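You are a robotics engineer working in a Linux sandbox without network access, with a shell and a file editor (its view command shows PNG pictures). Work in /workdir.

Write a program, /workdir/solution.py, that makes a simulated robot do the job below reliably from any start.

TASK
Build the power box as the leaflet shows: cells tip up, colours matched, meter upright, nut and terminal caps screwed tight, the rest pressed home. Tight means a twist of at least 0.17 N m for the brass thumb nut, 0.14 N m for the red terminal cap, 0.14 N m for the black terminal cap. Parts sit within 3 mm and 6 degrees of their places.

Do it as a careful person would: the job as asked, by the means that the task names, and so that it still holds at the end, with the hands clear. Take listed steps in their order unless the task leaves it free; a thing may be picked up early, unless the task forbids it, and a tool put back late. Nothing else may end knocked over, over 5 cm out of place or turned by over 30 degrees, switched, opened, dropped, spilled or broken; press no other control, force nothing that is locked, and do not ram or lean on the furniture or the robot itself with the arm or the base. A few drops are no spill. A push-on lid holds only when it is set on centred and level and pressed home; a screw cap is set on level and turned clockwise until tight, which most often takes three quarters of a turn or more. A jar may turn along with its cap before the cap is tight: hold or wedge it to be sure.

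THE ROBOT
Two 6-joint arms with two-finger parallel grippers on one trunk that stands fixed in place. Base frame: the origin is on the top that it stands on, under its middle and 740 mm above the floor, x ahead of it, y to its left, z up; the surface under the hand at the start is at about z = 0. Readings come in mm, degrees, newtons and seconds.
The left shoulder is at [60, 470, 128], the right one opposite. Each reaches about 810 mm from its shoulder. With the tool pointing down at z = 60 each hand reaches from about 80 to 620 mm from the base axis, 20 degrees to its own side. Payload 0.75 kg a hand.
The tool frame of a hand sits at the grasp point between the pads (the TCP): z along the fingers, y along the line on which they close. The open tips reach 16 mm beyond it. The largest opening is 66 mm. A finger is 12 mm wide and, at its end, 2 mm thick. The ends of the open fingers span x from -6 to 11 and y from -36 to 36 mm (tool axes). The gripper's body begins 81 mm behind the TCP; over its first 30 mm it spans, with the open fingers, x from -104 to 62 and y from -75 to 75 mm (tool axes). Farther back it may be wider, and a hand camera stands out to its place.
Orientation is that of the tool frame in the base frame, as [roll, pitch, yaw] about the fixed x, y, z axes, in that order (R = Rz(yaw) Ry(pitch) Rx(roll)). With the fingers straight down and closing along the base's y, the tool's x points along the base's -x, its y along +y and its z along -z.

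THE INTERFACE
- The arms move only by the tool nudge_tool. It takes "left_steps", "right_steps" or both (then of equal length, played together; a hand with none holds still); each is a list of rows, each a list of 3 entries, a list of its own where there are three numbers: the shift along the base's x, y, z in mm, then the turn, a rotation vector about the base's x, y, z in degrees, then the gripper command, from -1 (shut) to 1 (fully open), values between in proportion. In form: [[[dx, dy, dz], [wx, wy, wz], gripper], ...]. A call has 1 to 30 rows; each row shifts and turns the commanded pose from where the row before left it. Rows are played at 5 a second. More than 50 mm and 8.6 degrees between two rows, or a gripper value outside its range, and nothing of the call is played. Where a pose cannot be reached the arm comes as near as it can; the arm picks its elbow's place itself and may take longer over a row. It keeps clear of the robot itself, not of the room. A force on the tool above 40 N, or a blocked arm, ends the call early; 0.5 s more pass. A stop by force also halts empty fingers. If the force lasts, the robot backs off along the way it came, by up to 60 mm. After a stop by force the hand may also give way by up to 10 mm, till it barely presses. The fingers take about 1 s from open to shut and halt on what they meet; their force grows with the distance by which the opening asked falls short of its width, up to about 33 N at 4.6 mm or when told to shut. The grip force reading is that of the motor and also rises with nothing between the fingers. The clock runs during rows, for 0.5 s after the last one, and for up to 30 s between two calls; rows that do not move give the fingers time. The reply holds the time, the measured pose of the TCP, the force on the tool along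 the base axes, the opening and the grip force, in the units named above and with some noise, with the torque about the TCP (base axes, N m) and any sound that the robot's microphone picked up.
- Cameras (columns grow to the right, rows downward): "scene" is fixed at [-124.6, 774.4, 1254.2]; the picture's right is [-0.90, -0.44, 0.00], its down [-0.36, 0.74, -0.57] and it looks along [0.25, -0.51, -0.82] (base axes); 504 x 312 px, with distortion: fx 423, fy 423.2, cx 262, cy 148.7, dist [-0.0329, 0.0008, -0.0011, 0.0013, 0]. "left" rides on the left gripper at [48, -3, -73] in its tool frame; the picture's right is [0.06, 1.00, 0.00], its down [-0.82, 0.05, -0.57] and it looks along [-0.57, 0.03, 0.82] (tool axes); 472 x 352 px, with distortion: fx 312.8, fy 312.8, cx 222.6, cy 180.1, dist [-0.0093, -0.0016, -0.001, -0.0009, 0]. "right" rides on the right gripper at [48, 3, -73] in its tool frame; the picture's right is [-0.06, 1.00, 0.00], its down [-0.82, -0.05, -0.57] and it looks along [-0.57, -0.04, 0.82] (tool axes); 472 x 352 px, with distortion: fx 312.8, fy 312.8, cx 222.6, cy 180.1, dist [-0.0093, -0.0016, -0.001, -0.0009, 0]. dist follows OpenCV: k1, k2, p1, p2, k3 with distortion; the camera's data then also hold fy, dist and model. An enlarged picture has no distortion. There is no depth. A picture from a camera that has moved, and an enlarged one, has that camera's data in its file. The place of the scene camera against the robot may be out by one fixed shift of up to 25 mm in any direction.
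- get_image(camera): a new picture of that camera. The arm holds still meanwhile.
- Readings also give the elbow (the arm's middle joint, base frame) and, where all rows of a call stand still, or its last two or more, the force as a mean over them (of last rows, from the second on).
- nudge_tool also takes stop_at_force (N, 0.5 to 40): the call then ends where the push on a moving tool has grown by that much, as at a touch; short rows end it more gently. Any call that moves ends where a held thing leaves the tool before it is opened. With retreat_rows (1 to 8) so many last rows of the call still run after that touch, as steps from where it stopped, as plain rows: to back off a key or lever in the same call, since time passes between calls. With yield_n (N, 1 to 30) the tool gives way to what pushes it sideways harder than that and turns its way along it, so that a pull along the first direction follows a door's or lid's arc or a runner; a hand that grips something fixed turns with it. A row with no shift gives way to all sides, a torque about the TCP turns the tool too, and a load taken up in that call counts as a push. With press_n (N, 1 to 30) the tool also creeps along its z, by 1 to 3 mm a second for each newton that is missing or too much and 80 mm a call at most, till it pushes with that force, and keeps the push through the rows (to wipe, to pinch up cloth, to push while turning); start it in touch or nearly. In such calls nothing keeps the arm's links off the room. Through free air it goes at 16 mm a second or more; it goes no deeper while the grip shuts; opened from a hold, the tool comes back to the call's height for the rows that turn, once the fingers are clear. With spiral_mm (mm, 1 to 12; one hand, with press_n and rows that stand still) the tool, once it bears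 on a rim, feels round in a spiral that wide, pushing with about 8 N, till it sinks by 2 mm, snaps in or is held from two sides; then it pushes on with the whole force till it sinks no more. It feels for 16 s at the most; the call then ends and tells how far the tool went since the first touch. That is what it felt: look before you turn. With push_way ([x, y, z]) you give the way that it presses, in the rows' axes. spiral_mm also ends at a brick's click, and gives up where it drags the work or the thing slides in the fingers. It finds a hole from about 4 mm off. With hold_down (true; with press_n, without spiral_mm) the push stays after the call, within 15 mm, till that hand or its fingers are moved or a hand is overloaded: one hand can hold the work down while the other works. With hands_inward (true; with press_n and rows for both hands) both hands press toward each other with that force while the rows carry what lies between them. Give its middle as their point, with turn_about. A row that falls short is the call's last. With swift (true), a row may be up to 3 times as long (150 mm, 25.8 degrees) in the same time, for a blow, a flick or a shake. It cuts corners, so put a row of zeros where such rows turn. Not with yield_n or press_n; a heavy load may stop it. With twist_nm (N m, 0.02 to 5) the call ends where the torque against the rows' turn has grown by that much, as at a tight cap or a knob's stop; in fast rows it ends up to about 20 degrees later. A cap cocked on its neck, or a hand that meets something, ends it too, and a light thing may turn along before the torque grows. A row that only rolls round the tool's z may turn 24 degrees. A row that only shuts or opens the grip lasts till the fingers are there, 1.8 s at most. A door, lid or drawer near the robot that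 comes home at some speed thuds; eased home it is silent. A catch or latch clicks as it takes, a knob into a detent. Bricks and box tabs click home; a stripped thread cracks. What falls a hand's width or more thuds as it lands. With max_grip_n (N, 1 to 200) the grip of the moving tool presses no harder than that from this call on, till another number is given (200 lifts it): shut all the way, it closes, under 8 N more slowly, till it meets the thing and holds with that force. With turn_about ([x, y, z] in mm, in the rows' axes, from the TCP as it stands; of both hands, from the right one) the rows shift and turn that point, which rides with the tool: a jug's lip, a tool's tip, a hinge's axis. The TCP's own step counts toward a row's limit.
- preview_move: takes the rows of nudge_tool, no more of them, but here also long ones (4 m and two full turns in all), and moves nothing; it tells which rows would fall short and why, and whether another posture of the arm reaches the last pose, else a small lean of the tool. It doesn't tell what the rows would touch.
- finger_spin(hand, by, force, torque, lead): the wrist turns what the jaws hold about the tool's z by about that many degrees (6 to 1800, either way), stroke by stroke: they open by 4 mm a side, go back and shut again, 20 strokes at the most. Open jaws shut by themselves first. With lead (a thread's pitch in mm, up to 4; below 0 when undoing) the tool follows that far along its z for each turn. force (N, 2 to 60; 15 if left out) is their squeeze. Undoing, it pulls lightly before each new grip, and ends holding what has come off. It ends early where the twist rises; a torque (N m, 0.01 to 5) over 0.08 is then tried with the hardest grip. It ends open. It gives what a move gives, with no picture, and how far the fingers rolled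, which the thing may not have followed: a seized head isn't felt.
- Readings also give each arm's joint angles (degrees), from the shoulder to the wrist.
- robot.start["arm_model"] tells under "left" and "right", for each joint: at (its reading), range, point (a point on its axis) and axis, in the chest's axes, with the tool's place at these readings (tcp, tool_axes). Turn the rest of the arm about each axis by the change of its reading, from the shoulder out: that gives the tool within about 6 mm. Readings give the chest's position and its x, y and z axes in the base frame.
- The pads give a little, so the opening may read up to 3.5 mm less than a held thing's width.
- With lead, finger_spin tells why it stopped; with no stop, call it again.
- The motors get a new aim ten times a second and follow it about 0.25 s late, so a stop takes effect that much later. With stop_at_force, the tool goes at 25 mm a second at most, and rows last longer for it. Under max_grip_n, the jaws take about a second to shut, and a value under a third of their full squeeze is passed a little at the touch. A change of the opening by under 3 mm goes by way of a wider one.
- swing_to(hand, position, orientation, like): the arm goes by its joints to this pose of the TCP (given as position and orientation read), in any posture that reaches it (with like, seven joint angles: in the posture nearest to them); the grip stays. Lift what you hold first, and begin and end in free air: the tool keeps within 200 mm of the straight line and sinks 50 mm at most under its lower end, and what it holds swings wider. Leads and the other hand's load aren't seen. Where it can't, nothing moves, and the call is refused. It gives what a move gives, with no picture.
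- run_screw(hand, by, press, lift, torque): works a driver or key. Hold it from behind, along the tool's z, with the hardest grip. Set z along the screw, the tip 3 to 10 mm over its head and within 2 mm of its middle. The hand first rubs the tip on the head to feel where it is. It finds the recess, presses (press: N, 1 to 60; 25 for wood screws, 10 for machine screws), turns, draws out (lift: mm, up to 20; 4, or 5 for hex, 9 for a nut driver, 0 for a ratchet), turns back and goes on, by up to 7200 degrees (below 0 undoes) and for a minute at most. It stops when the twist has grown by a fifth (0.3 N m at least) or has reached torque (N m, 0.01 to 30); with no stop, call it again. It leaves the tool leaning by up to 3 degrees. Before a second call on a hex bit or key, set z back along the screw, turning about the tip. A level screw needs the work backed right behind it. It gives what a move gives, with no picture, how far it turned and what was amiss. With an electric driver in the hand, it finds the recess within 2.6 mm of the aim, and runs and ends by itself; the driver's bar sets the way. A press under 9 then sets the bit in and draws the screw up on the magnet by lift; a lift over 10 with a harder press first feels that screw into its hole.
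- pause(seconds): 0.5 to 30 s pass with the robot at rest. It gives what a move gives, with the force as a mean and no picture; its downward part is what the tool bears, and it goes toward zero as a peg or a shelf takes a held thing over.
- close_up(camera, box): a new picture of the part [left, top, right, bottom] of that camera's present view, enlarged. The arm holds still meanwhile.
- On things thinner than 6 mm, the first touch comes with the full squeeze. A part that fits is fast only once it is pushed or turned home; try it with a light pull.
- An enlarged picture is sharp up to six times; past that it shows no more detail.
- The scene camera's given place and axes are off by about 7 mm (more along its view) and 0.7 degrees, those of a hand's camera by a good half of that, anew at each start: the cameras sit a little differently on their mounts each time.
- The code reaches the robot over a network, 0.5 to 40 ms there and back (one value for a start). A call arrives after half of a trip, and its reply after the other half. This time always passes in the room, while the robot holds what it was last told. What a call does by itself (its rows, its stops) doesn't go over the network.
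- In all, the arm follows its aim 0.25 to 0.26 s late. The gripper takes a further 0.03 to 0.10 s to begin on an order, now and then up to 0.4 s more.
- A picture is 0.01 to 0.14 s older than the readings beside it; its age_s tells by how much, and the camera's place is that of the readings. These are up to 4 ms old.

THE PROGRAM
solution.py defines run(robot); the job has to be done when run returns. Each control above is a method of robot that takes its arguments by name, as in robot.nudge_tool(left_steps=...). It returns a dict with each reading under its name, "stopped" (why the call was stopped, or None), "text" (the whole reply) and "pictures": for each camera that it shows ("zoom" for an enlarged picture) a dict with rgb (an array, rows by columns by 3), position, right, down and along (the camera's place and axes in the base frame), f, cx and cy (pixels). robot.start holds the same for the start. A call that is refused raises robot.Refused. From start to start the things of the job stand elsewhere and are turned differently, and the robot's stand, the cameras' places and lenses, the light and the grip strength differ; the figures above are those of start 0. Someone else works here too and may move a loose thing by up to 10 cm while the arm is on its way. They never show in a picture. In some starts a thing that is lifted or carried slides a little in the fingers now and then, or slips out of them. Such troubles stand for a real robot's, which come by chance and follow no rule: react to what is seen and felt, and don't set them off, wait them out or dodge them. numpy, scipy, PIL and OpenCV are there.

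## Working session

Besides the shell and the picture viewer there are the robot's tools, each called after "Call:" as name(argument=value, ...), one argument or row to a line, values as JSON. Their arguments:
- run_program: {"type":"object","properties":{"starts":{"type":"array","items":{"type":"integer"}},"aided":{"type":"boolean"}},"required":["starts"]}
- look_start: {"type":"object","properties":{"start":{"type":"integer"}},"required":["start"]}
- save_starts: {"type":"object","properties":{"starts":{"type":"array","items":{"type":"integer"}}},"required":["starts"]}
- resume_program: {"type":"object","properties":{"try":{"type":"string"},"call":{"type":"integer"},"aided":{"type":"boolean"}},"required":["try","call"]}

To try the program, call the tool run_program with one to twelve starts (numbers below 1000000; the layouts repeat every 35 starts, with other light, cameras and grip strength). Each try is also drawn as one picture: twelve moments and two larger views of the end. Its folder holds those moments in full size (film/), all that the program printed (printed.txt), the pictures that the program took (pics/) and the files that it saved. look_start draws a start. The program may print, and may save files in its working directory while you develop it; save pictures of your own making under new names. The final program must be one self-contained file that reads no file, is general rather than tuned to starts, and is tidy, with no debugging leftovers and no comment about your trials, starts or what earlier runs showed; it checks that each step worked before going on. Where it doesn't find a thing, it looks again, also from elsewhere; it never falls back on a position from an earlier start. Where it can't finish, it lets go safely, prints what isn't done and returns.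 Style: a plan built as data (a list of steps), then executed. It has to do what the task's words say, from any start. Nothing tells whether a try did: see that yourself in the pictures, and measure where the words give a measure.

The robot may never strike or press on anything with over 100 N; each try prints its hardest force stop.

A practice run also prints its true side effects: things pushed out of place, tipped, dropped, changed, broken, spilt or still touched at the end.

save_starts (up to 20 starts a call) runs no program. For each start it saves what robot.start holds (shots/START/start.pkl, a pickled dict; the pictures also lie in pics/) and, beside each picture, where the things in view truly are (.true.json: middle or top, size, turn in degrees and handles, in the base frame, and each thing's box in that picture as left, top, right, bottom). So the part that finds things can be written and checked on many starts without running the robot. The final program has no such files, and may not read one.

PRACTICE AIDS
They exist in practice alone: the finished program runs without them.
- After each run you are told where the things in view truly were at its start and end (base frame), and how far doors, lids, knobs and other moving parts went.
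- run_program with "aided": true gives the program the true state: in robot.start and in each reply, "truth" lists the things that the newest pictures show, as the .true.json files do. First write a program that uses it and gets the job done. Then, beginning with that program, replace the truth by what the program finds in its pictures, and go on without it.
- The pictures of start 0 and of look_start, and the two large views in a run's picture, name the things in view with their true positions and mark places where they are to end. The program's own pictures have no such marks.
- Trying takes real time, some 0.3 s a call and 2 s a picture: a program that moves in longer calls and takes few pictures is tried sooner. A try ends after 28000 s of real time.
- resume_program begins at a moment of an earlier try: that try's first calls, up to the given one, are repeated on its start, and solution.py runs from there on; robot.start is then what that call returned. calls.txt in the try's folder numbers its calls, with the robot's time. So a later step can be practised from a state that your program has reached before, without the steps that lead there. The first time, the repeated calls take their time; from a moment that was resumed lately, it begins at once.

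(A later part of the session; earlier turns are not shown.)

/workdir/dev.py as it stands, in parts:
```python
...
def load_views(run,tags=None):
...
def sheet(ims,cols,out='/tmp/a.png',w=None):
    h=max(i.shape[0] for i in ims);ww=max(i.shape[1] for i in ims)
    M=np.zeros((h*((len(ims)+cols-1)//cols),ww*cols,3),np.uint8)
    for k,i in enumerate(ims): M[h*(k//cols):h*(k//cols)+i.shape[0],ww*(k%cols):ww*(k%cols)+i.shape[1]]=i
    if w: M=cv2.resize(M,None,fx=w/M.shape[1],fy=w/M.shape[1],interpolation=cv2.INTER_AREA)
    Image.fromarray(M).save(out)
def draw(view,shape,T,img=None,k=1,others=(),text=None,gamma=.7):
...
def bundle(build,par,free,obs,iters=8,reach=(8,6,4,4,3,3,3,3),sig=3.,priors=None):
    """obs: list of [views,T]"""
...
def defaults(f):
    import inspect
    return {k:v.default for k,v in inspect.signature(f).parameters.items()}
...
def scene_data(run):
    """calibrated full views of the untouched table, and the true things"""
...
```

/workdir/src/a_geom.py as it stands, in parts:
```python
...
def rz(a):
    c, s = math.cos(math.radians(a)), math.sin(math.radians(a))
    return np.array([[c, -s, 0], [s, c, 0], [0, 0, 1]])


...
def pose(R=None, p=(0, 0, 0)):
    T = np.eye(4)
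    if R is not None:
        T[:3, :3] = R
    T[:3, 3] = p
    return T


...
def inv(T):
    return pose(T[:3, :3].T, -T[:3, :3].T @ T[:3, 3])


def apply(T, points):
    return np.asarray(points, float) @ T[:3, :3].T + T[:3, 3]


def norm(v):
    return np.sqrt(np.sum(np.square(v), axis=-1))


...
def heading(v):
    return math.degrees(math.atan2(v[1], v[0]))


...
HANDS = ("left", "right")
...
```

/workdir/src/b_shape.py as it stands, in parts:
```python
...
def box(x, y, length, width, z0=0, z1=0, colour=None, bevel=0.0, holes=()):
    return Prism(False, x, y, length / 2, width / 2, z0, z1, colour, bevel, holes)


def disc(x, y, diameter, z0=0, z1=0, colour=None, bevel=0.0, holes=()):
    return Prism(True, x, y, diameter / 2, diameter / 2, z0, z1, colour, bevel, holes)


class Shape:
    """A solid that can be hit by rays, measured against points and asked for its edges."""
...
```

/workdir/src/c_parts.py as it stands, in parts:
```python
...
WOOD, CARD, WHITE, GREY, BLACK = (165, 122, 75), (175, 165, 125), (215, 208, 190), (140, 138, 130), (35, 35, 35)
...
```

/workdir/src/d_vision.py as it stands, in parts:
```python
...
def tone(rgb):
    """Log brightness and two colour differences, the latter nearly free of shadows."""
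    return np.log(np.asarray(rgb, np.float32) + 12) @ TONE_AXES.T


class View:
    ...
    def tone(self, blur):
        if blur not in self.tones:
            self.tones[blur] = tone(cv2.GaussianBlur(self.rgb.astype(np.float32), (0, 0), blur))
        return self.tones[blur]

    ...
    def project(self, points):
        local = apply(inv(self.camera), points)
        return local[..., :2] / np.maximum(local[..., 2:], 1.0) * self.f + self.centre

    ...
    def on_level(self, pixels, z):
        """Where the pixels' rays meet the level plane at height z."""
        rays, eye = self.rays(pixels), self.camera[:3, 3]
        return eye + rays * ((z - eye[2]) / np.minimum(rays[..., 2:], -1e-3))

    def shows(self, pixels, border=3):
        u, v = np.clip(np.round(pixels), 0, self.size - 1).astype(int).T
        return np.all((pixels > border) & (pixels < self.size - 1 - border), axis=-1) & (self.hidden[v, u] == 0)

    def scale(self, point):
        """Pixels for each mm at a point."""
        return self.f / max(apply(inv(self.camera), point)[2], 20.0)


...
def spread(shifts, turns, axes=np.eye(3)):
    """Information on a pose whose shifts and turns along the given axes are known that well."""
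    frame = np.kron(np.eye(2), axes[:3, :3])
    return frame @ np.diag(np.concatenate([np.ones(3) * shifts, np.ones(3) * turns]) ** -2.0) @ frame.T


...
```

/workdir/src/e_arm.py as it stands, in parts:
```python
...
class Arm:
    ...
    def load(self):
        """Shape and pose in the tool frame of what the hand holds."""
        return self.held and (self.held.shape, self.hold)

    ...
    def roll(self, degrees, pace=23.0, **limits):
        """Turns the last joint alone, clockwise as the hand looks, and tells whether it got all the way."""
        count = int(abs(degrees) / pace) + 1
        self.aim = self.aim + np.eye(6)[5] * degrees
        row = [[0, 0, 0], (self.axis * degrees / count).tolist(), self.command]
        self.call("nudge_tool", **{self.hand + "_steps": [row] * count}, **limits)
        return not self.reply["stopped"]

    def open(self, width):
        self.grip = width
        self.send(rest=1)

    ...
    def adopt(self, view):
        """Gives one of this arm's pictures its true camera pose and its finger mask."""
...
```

View /tmp/a.png

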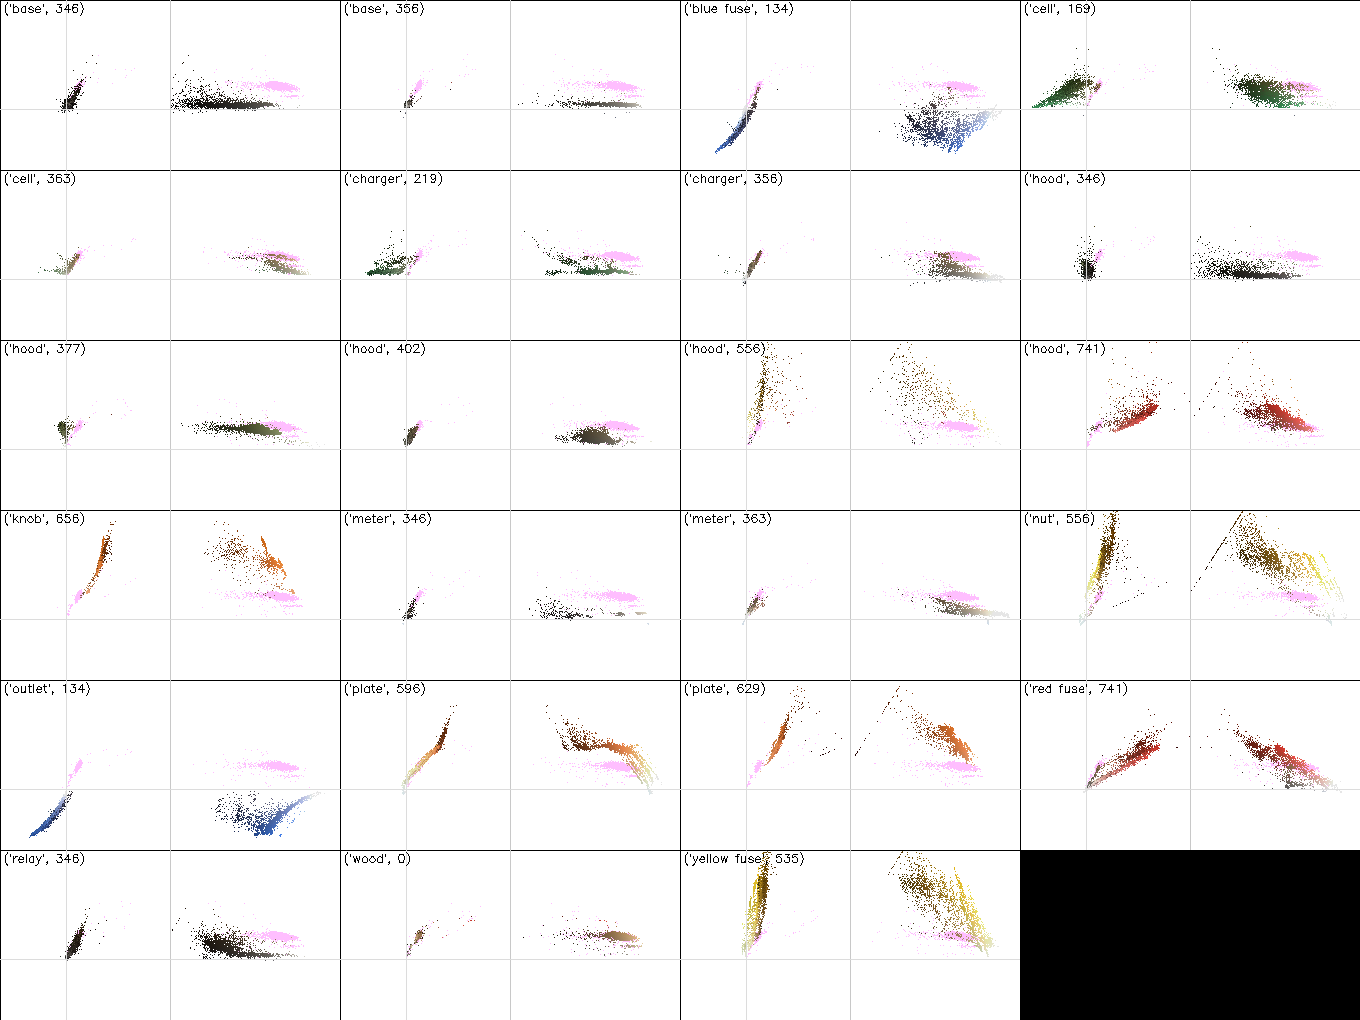

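```bash
cd /workdir && cat > /tmp/lab.py <<'E'
from dev import *
WOOD0=(165,132,92)
def balance(views):
    px=np.concatenate([v.smooth[::5,::5][v.hidden[::5,::5]==0] for v in views]);t=tone(px)
    m=(t[:,1]>.12)&(t[:,2]>.26)&(t[:,0]>4.1)
    for r in (.12,.07): m=(norm(t[:,1:]-np.median(t[m,1:],0))<r)&(t[:,0]>4.1)
    m&=t[:,0]>np.percentile(t[m,0],40)
    return np.array(WOOD0)/np.median(px[m],0)
PAL=np.array([(165,132,92),(200,200,140),(230,230,230),(0,0,0),(255,0,0),(255,130,0),(255,255,0),(0,200,0),(0,60,255),(80,100,30)],np.uint8)
def labels(rgb):
    light,a,b=np.moveaxis(tone(rgb),-1,0)
    return np.select([b<-0.1,(a>.36)&(b<1.08*a),(b>.6)&(b>2.3*a)&(a>0),a>.4,(a<-.13)&(b>.5*a+.08),(light<3.65)|(light+2*b<4.6)&(b<.3),(b-4*a>.2)&(a<.03)&(b>.18),b<.17,(a<.125)|(b<.26)],[8,4,6,5,7,3,9,2,1],0)
E
cat > /tmp/t.py <<'E'
exec(open('/tmp/lab.py').read())
ims=[]
for run,ix in (('011_start29',(0,1,2)),('011_start7',(1,5,7))):
    V,T=scene_data(run);G={h:balance([v for v in V if v.hand==h]) for h in HANDS}
    V=[V[i] for i in ix]
    ims+=[np.clip(v.rgb*G[v.hand],0,255).astype(np.uint8) for v in V]+[PAL[labels(v.smooth*G[v.hand])]//(1+v.hidden[...,None]) for v in V]
sheet(ims,3)
E
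./py /tmp/t.py
```

```text
(no output)
```

View /tmp/a.png

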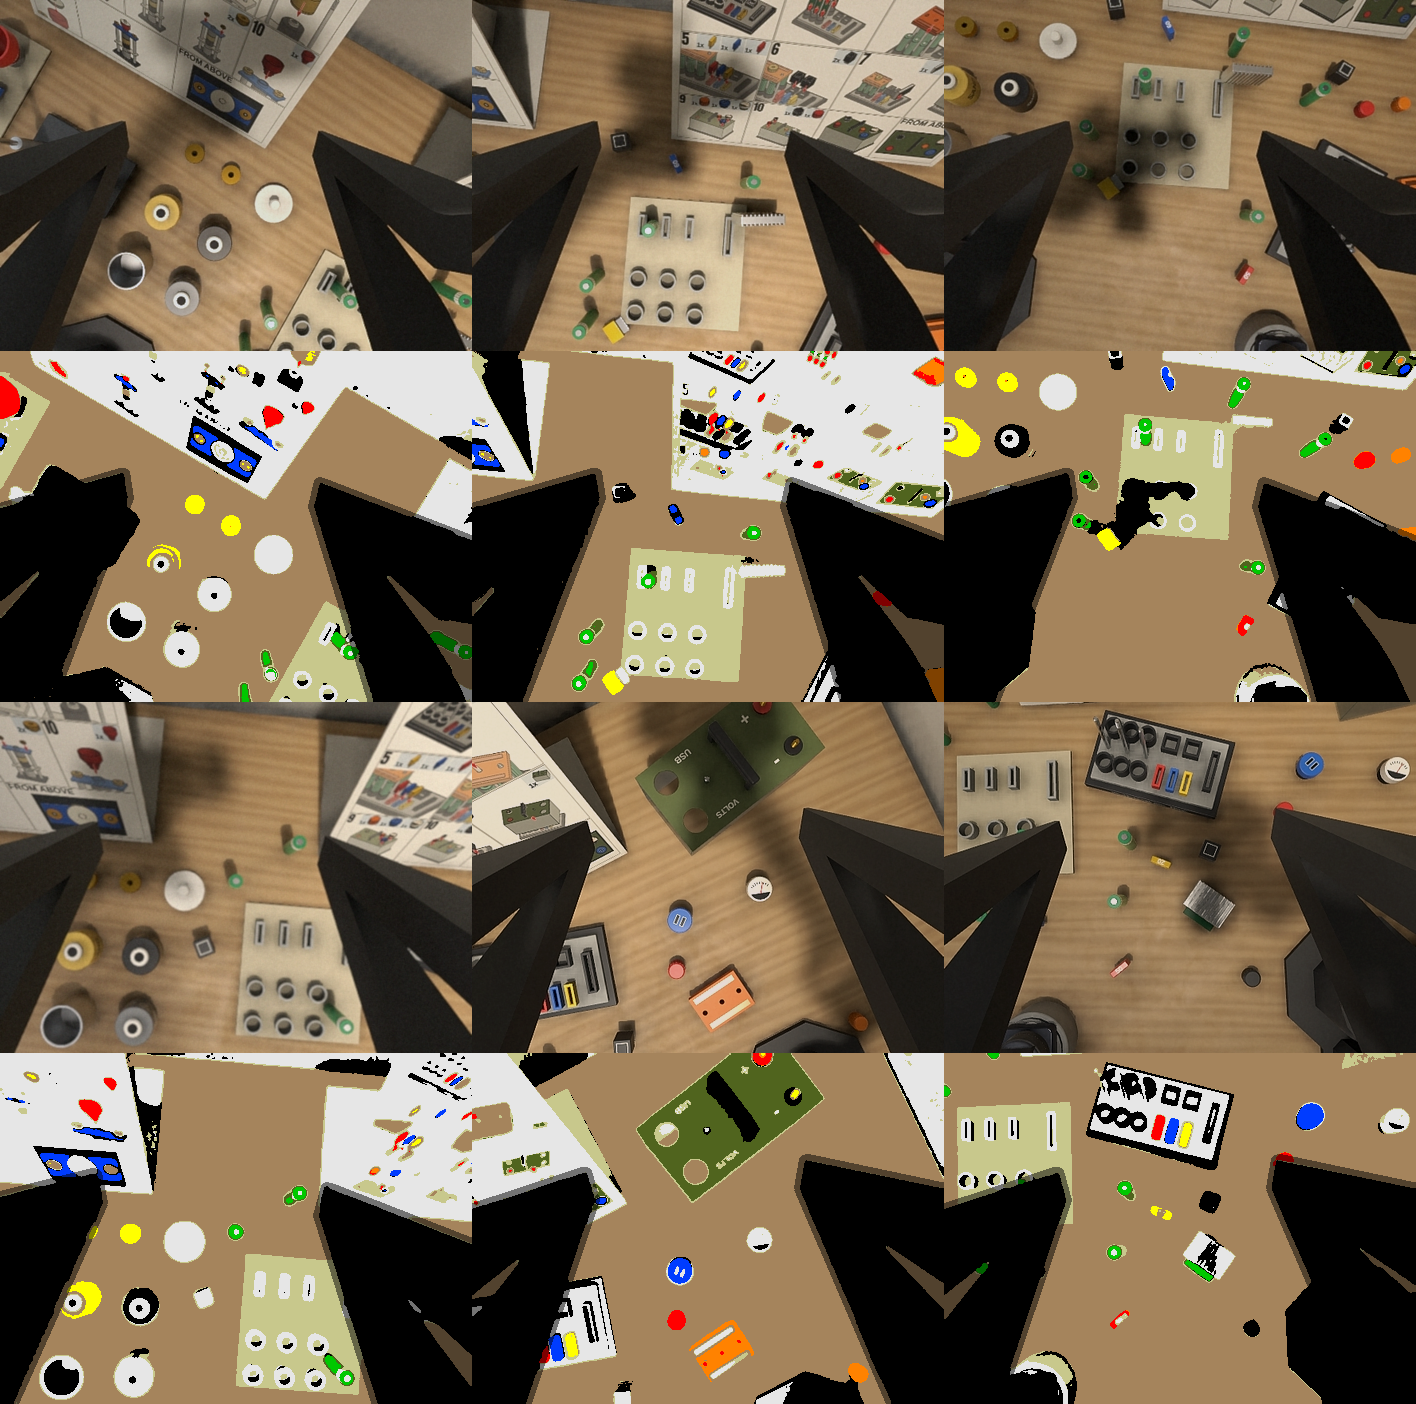

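```bash
cd /workdir && cat > /tmp/t.py <<'E'
exec(open('/tmp/lab.py').read())
def tiles(s):
    V=load_views(f'011_start{s}',['tile']);E=dict(zip(HANDS,pickle.load(open('cal11.pkl','rb'))[s][0]))
    for v in V: v.arm.errors=E[v.hand].copy();v.arm.adopt(v)
    return V
V,T=scene_data('011_start29');v=V[1]
C=v.on_level(np.array([(631,197),(746,203),(739,331),(621,325)])-[472,0],5);print(C,norm(C-np.roll(C,1,0)))
T0=pose(rz(heading(C[0]-C[3])),C.mean(0)*[1,1,0])
print(apply(inv(T0),v.on_level(np.array([(639,277),(667,279),(696,281),(636,313),(666,315),(696,317),(642,224),(667,226),(690,227),(729,235),(730,216),(728,255),(691,215),(690,238)])-[472,0],20)))
def tray(L=171,W=156,x1=-20,x2=-64,y0=19,p=38,D=25,d=19.2,h=22,fx=46,fy=25,fp=31,fa=32,fb=11,fh=17,gx=36,gy=-54,ga=58,gb=12):
    return Shape(box(0,0,L,W,0,5,CARD),*[disc(x,y0+k*p,D,5,h,GREY,0,[disc(x,y0+k*p,d)]) for x in(x1,x2) for k in(-1,0,1)],*[box(fx,fy+k*fp,fa,fb,5,fh,GREY,0,[box(fx,fy+k*fp,25,4)]) for k in(-1,0,1)],box(gx,gy,ga,gb,5,fh,GREY,0,[box(gx,gy,51,5)]))
TV=tiles(29);obs=[[TV,T0]]
p=bundle(tray,defaults(tray),list(defaults(tray)),obs,priors=spread((9,9,.1),(.1,.1,5)))
ims=[draw(v,tray(**p),obs[0][1]) for v in TV if v.shows(v.project(T0[None,:3,3]),40).all()][:2]
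N=V[0].on_level([(195,153),(231,174)],10);nut=[t for t in T if t.kind.name=='nut'][0]
row=[]
for c in [*N,nut.middle]:
    for v in TV:
        u=v.project(c[None])
        if v.shows(u,30).all(): row.append(cv2.resize(cv2.getRectSubPix(v.rgb,(59,59),tuple(map(float,u[0]))),None,fx=2,fy=2));print(c,v.scale(c))
ims.append(np.vstack([np.hstack((row+row+row)[i:i+4]) for i in(0,4)]))
sheet(ims,3)
E
./py /tmp/t.py
```

```text
[[428.53 269.47   5.  ]
 [436.53  89.51   5.  ]
 [239.45  82.69   5.  ]
 [232.74 263.95   5.  ]] [195.88 180.13 197.19 181.39]
[[-20.89  66.56  20.  ]
 [-21.23  24.68  20.  ]
 [-21.48 -18.86  20.  ]
 [-73.82  66.95  20.  ]
 [-74.08  22.32  20.  ]
 [-74.34 -22.49  20.  ]
 [ 57.91  68.11  20.  ]
 [ 57.41  30.41  20.  ]
 [ 58.21  -4.3   20.  ]
 [ 50.11 -64.01  20.  ]
 [ 78.78 -63.7   20.  ]
 [ 20.12 -64.41  20.  ]
 [ 76.31  -4.56  20.  ]
 [ 41.76  -5.44  20.  ]]
score 0.16 L=169.6 W=152.4 x1=-20.8 x2=-70.4 y0=19.6 p=41.7 D=24.1 d=21.5 h=25.2 fx=49.5 fy=23.2 fp=29.9 fa=30.5 fb=10.0 fh=13.0 gx=38.0 gy=-55.7 ga=58.4 gb=11.5
[455.26 522.18  10.  ] 1.2115253784076352
[455.26 522.18  10.  ] 1.1828379708072112
[455.1  457.72  10.  ] 1.1762647695767703
[ 295.42 -403.46    7.5 ] 1.207285655713002
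[ 295.42 -403.46    7.5 ] 1.2465853855228546
```

View /tmp/a.png

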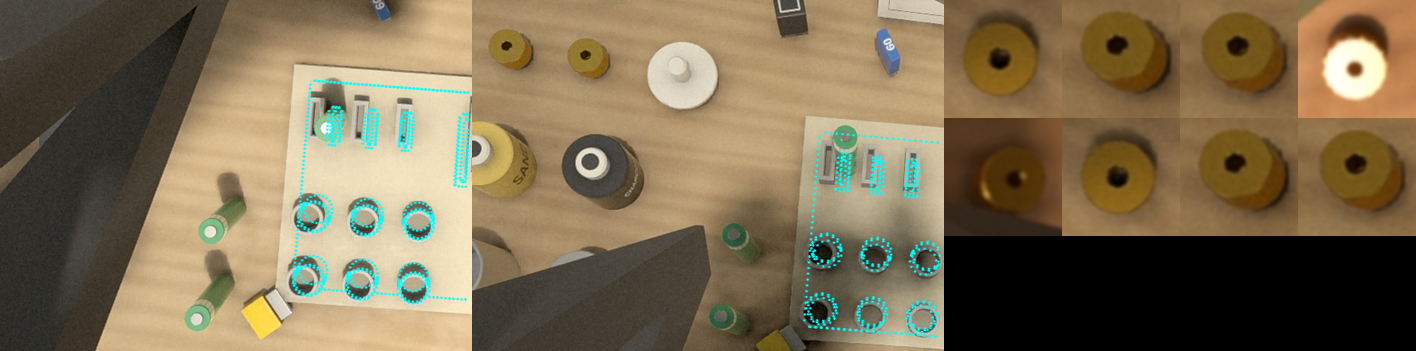

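```bash
cd /workdir && cat >> dev.py <<'E'
def tiles(s):
    V=load_views(f'011_start{s}',['tile']);E=dict(zip(HANDS,pickle.load(open('cal11.pkl','rb'))[s][0]))
    for v in V: v.arm.errors=E[v.hand].copy();v.arm.adopt(v)
    return V
E
cat > /tmp/t.py <<'E'
exec(open('/tmp/lab.py').read())
V,T=scene_data('011_start29');v=V[1]
C=v.on_level(np.array([(631,197),(746,203),(739,331),(621,325)])-[472,0],5)
T0=pose(rz(heading(C[0]-C[3])),C.mean(0)*[1,1,0])
def tray(L=196,W=180,x1=-21,x2=-74,y0=23,p=44,D=25,d=19.2,h=22,fx=58,fy=31,fp=36,fa=33,fb=12,fh=17,gx=50,gy=-64,ga=59,gb=13):
    return Shape(box(0,0,L,W,0,5,CARD),*[disc(x,y0+k*p,D,5,h,GREY,0,[disc(x,y0+k*p,d)]) for x in(x1,x2) for k in(-1,0,1)],*[box(fx,fy+k*fp,fa,fb,5,fh,GREY,0,[box(fx,fy+k*fp,25,4)]) for k in(-1,0,1)],box(gx,gy,ga,gb,5,fh,GREY,0,[box(gx,gy,51,5)]))
TV=tiles(29);obs=[[TV,T0]]
p=bundle(tray,defaults(tray),list(defaults(tray)),obs,priors=spread((9,9,.1),(.1,.1,5)))
ims=[draw(v,tray(**p),obs[0][1]) for v in TV if v.shows(v.project(T0[None,:3,3]),40).all()][:2]
print([(t.kind.name,apply(inv(obs[0][1]),t.middle)) for t in T if norm(t.middle-T0[:3,3])<140])
E
./py /tmp/t.py
```

```text
score 0.42 L=193.5 W=183.6 x1=-22.8 x2=-72.4 y0=25.0 p=45.3 D=24.9 d=21.1 h=22.3 fx=55.5 fy=32.6 fp=37.1 fa=33.6 fb=13.4 fh=15.6 gx=48.4 gy=-64.3 ga=58.6 gb=14.4
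[('cell', array([53.28, 52.87, 37.56])), ('cell', array([-26.94, 129.77,  32.55])), ('charger', array([  79.67, -100.8 ,   30.75]))]
```

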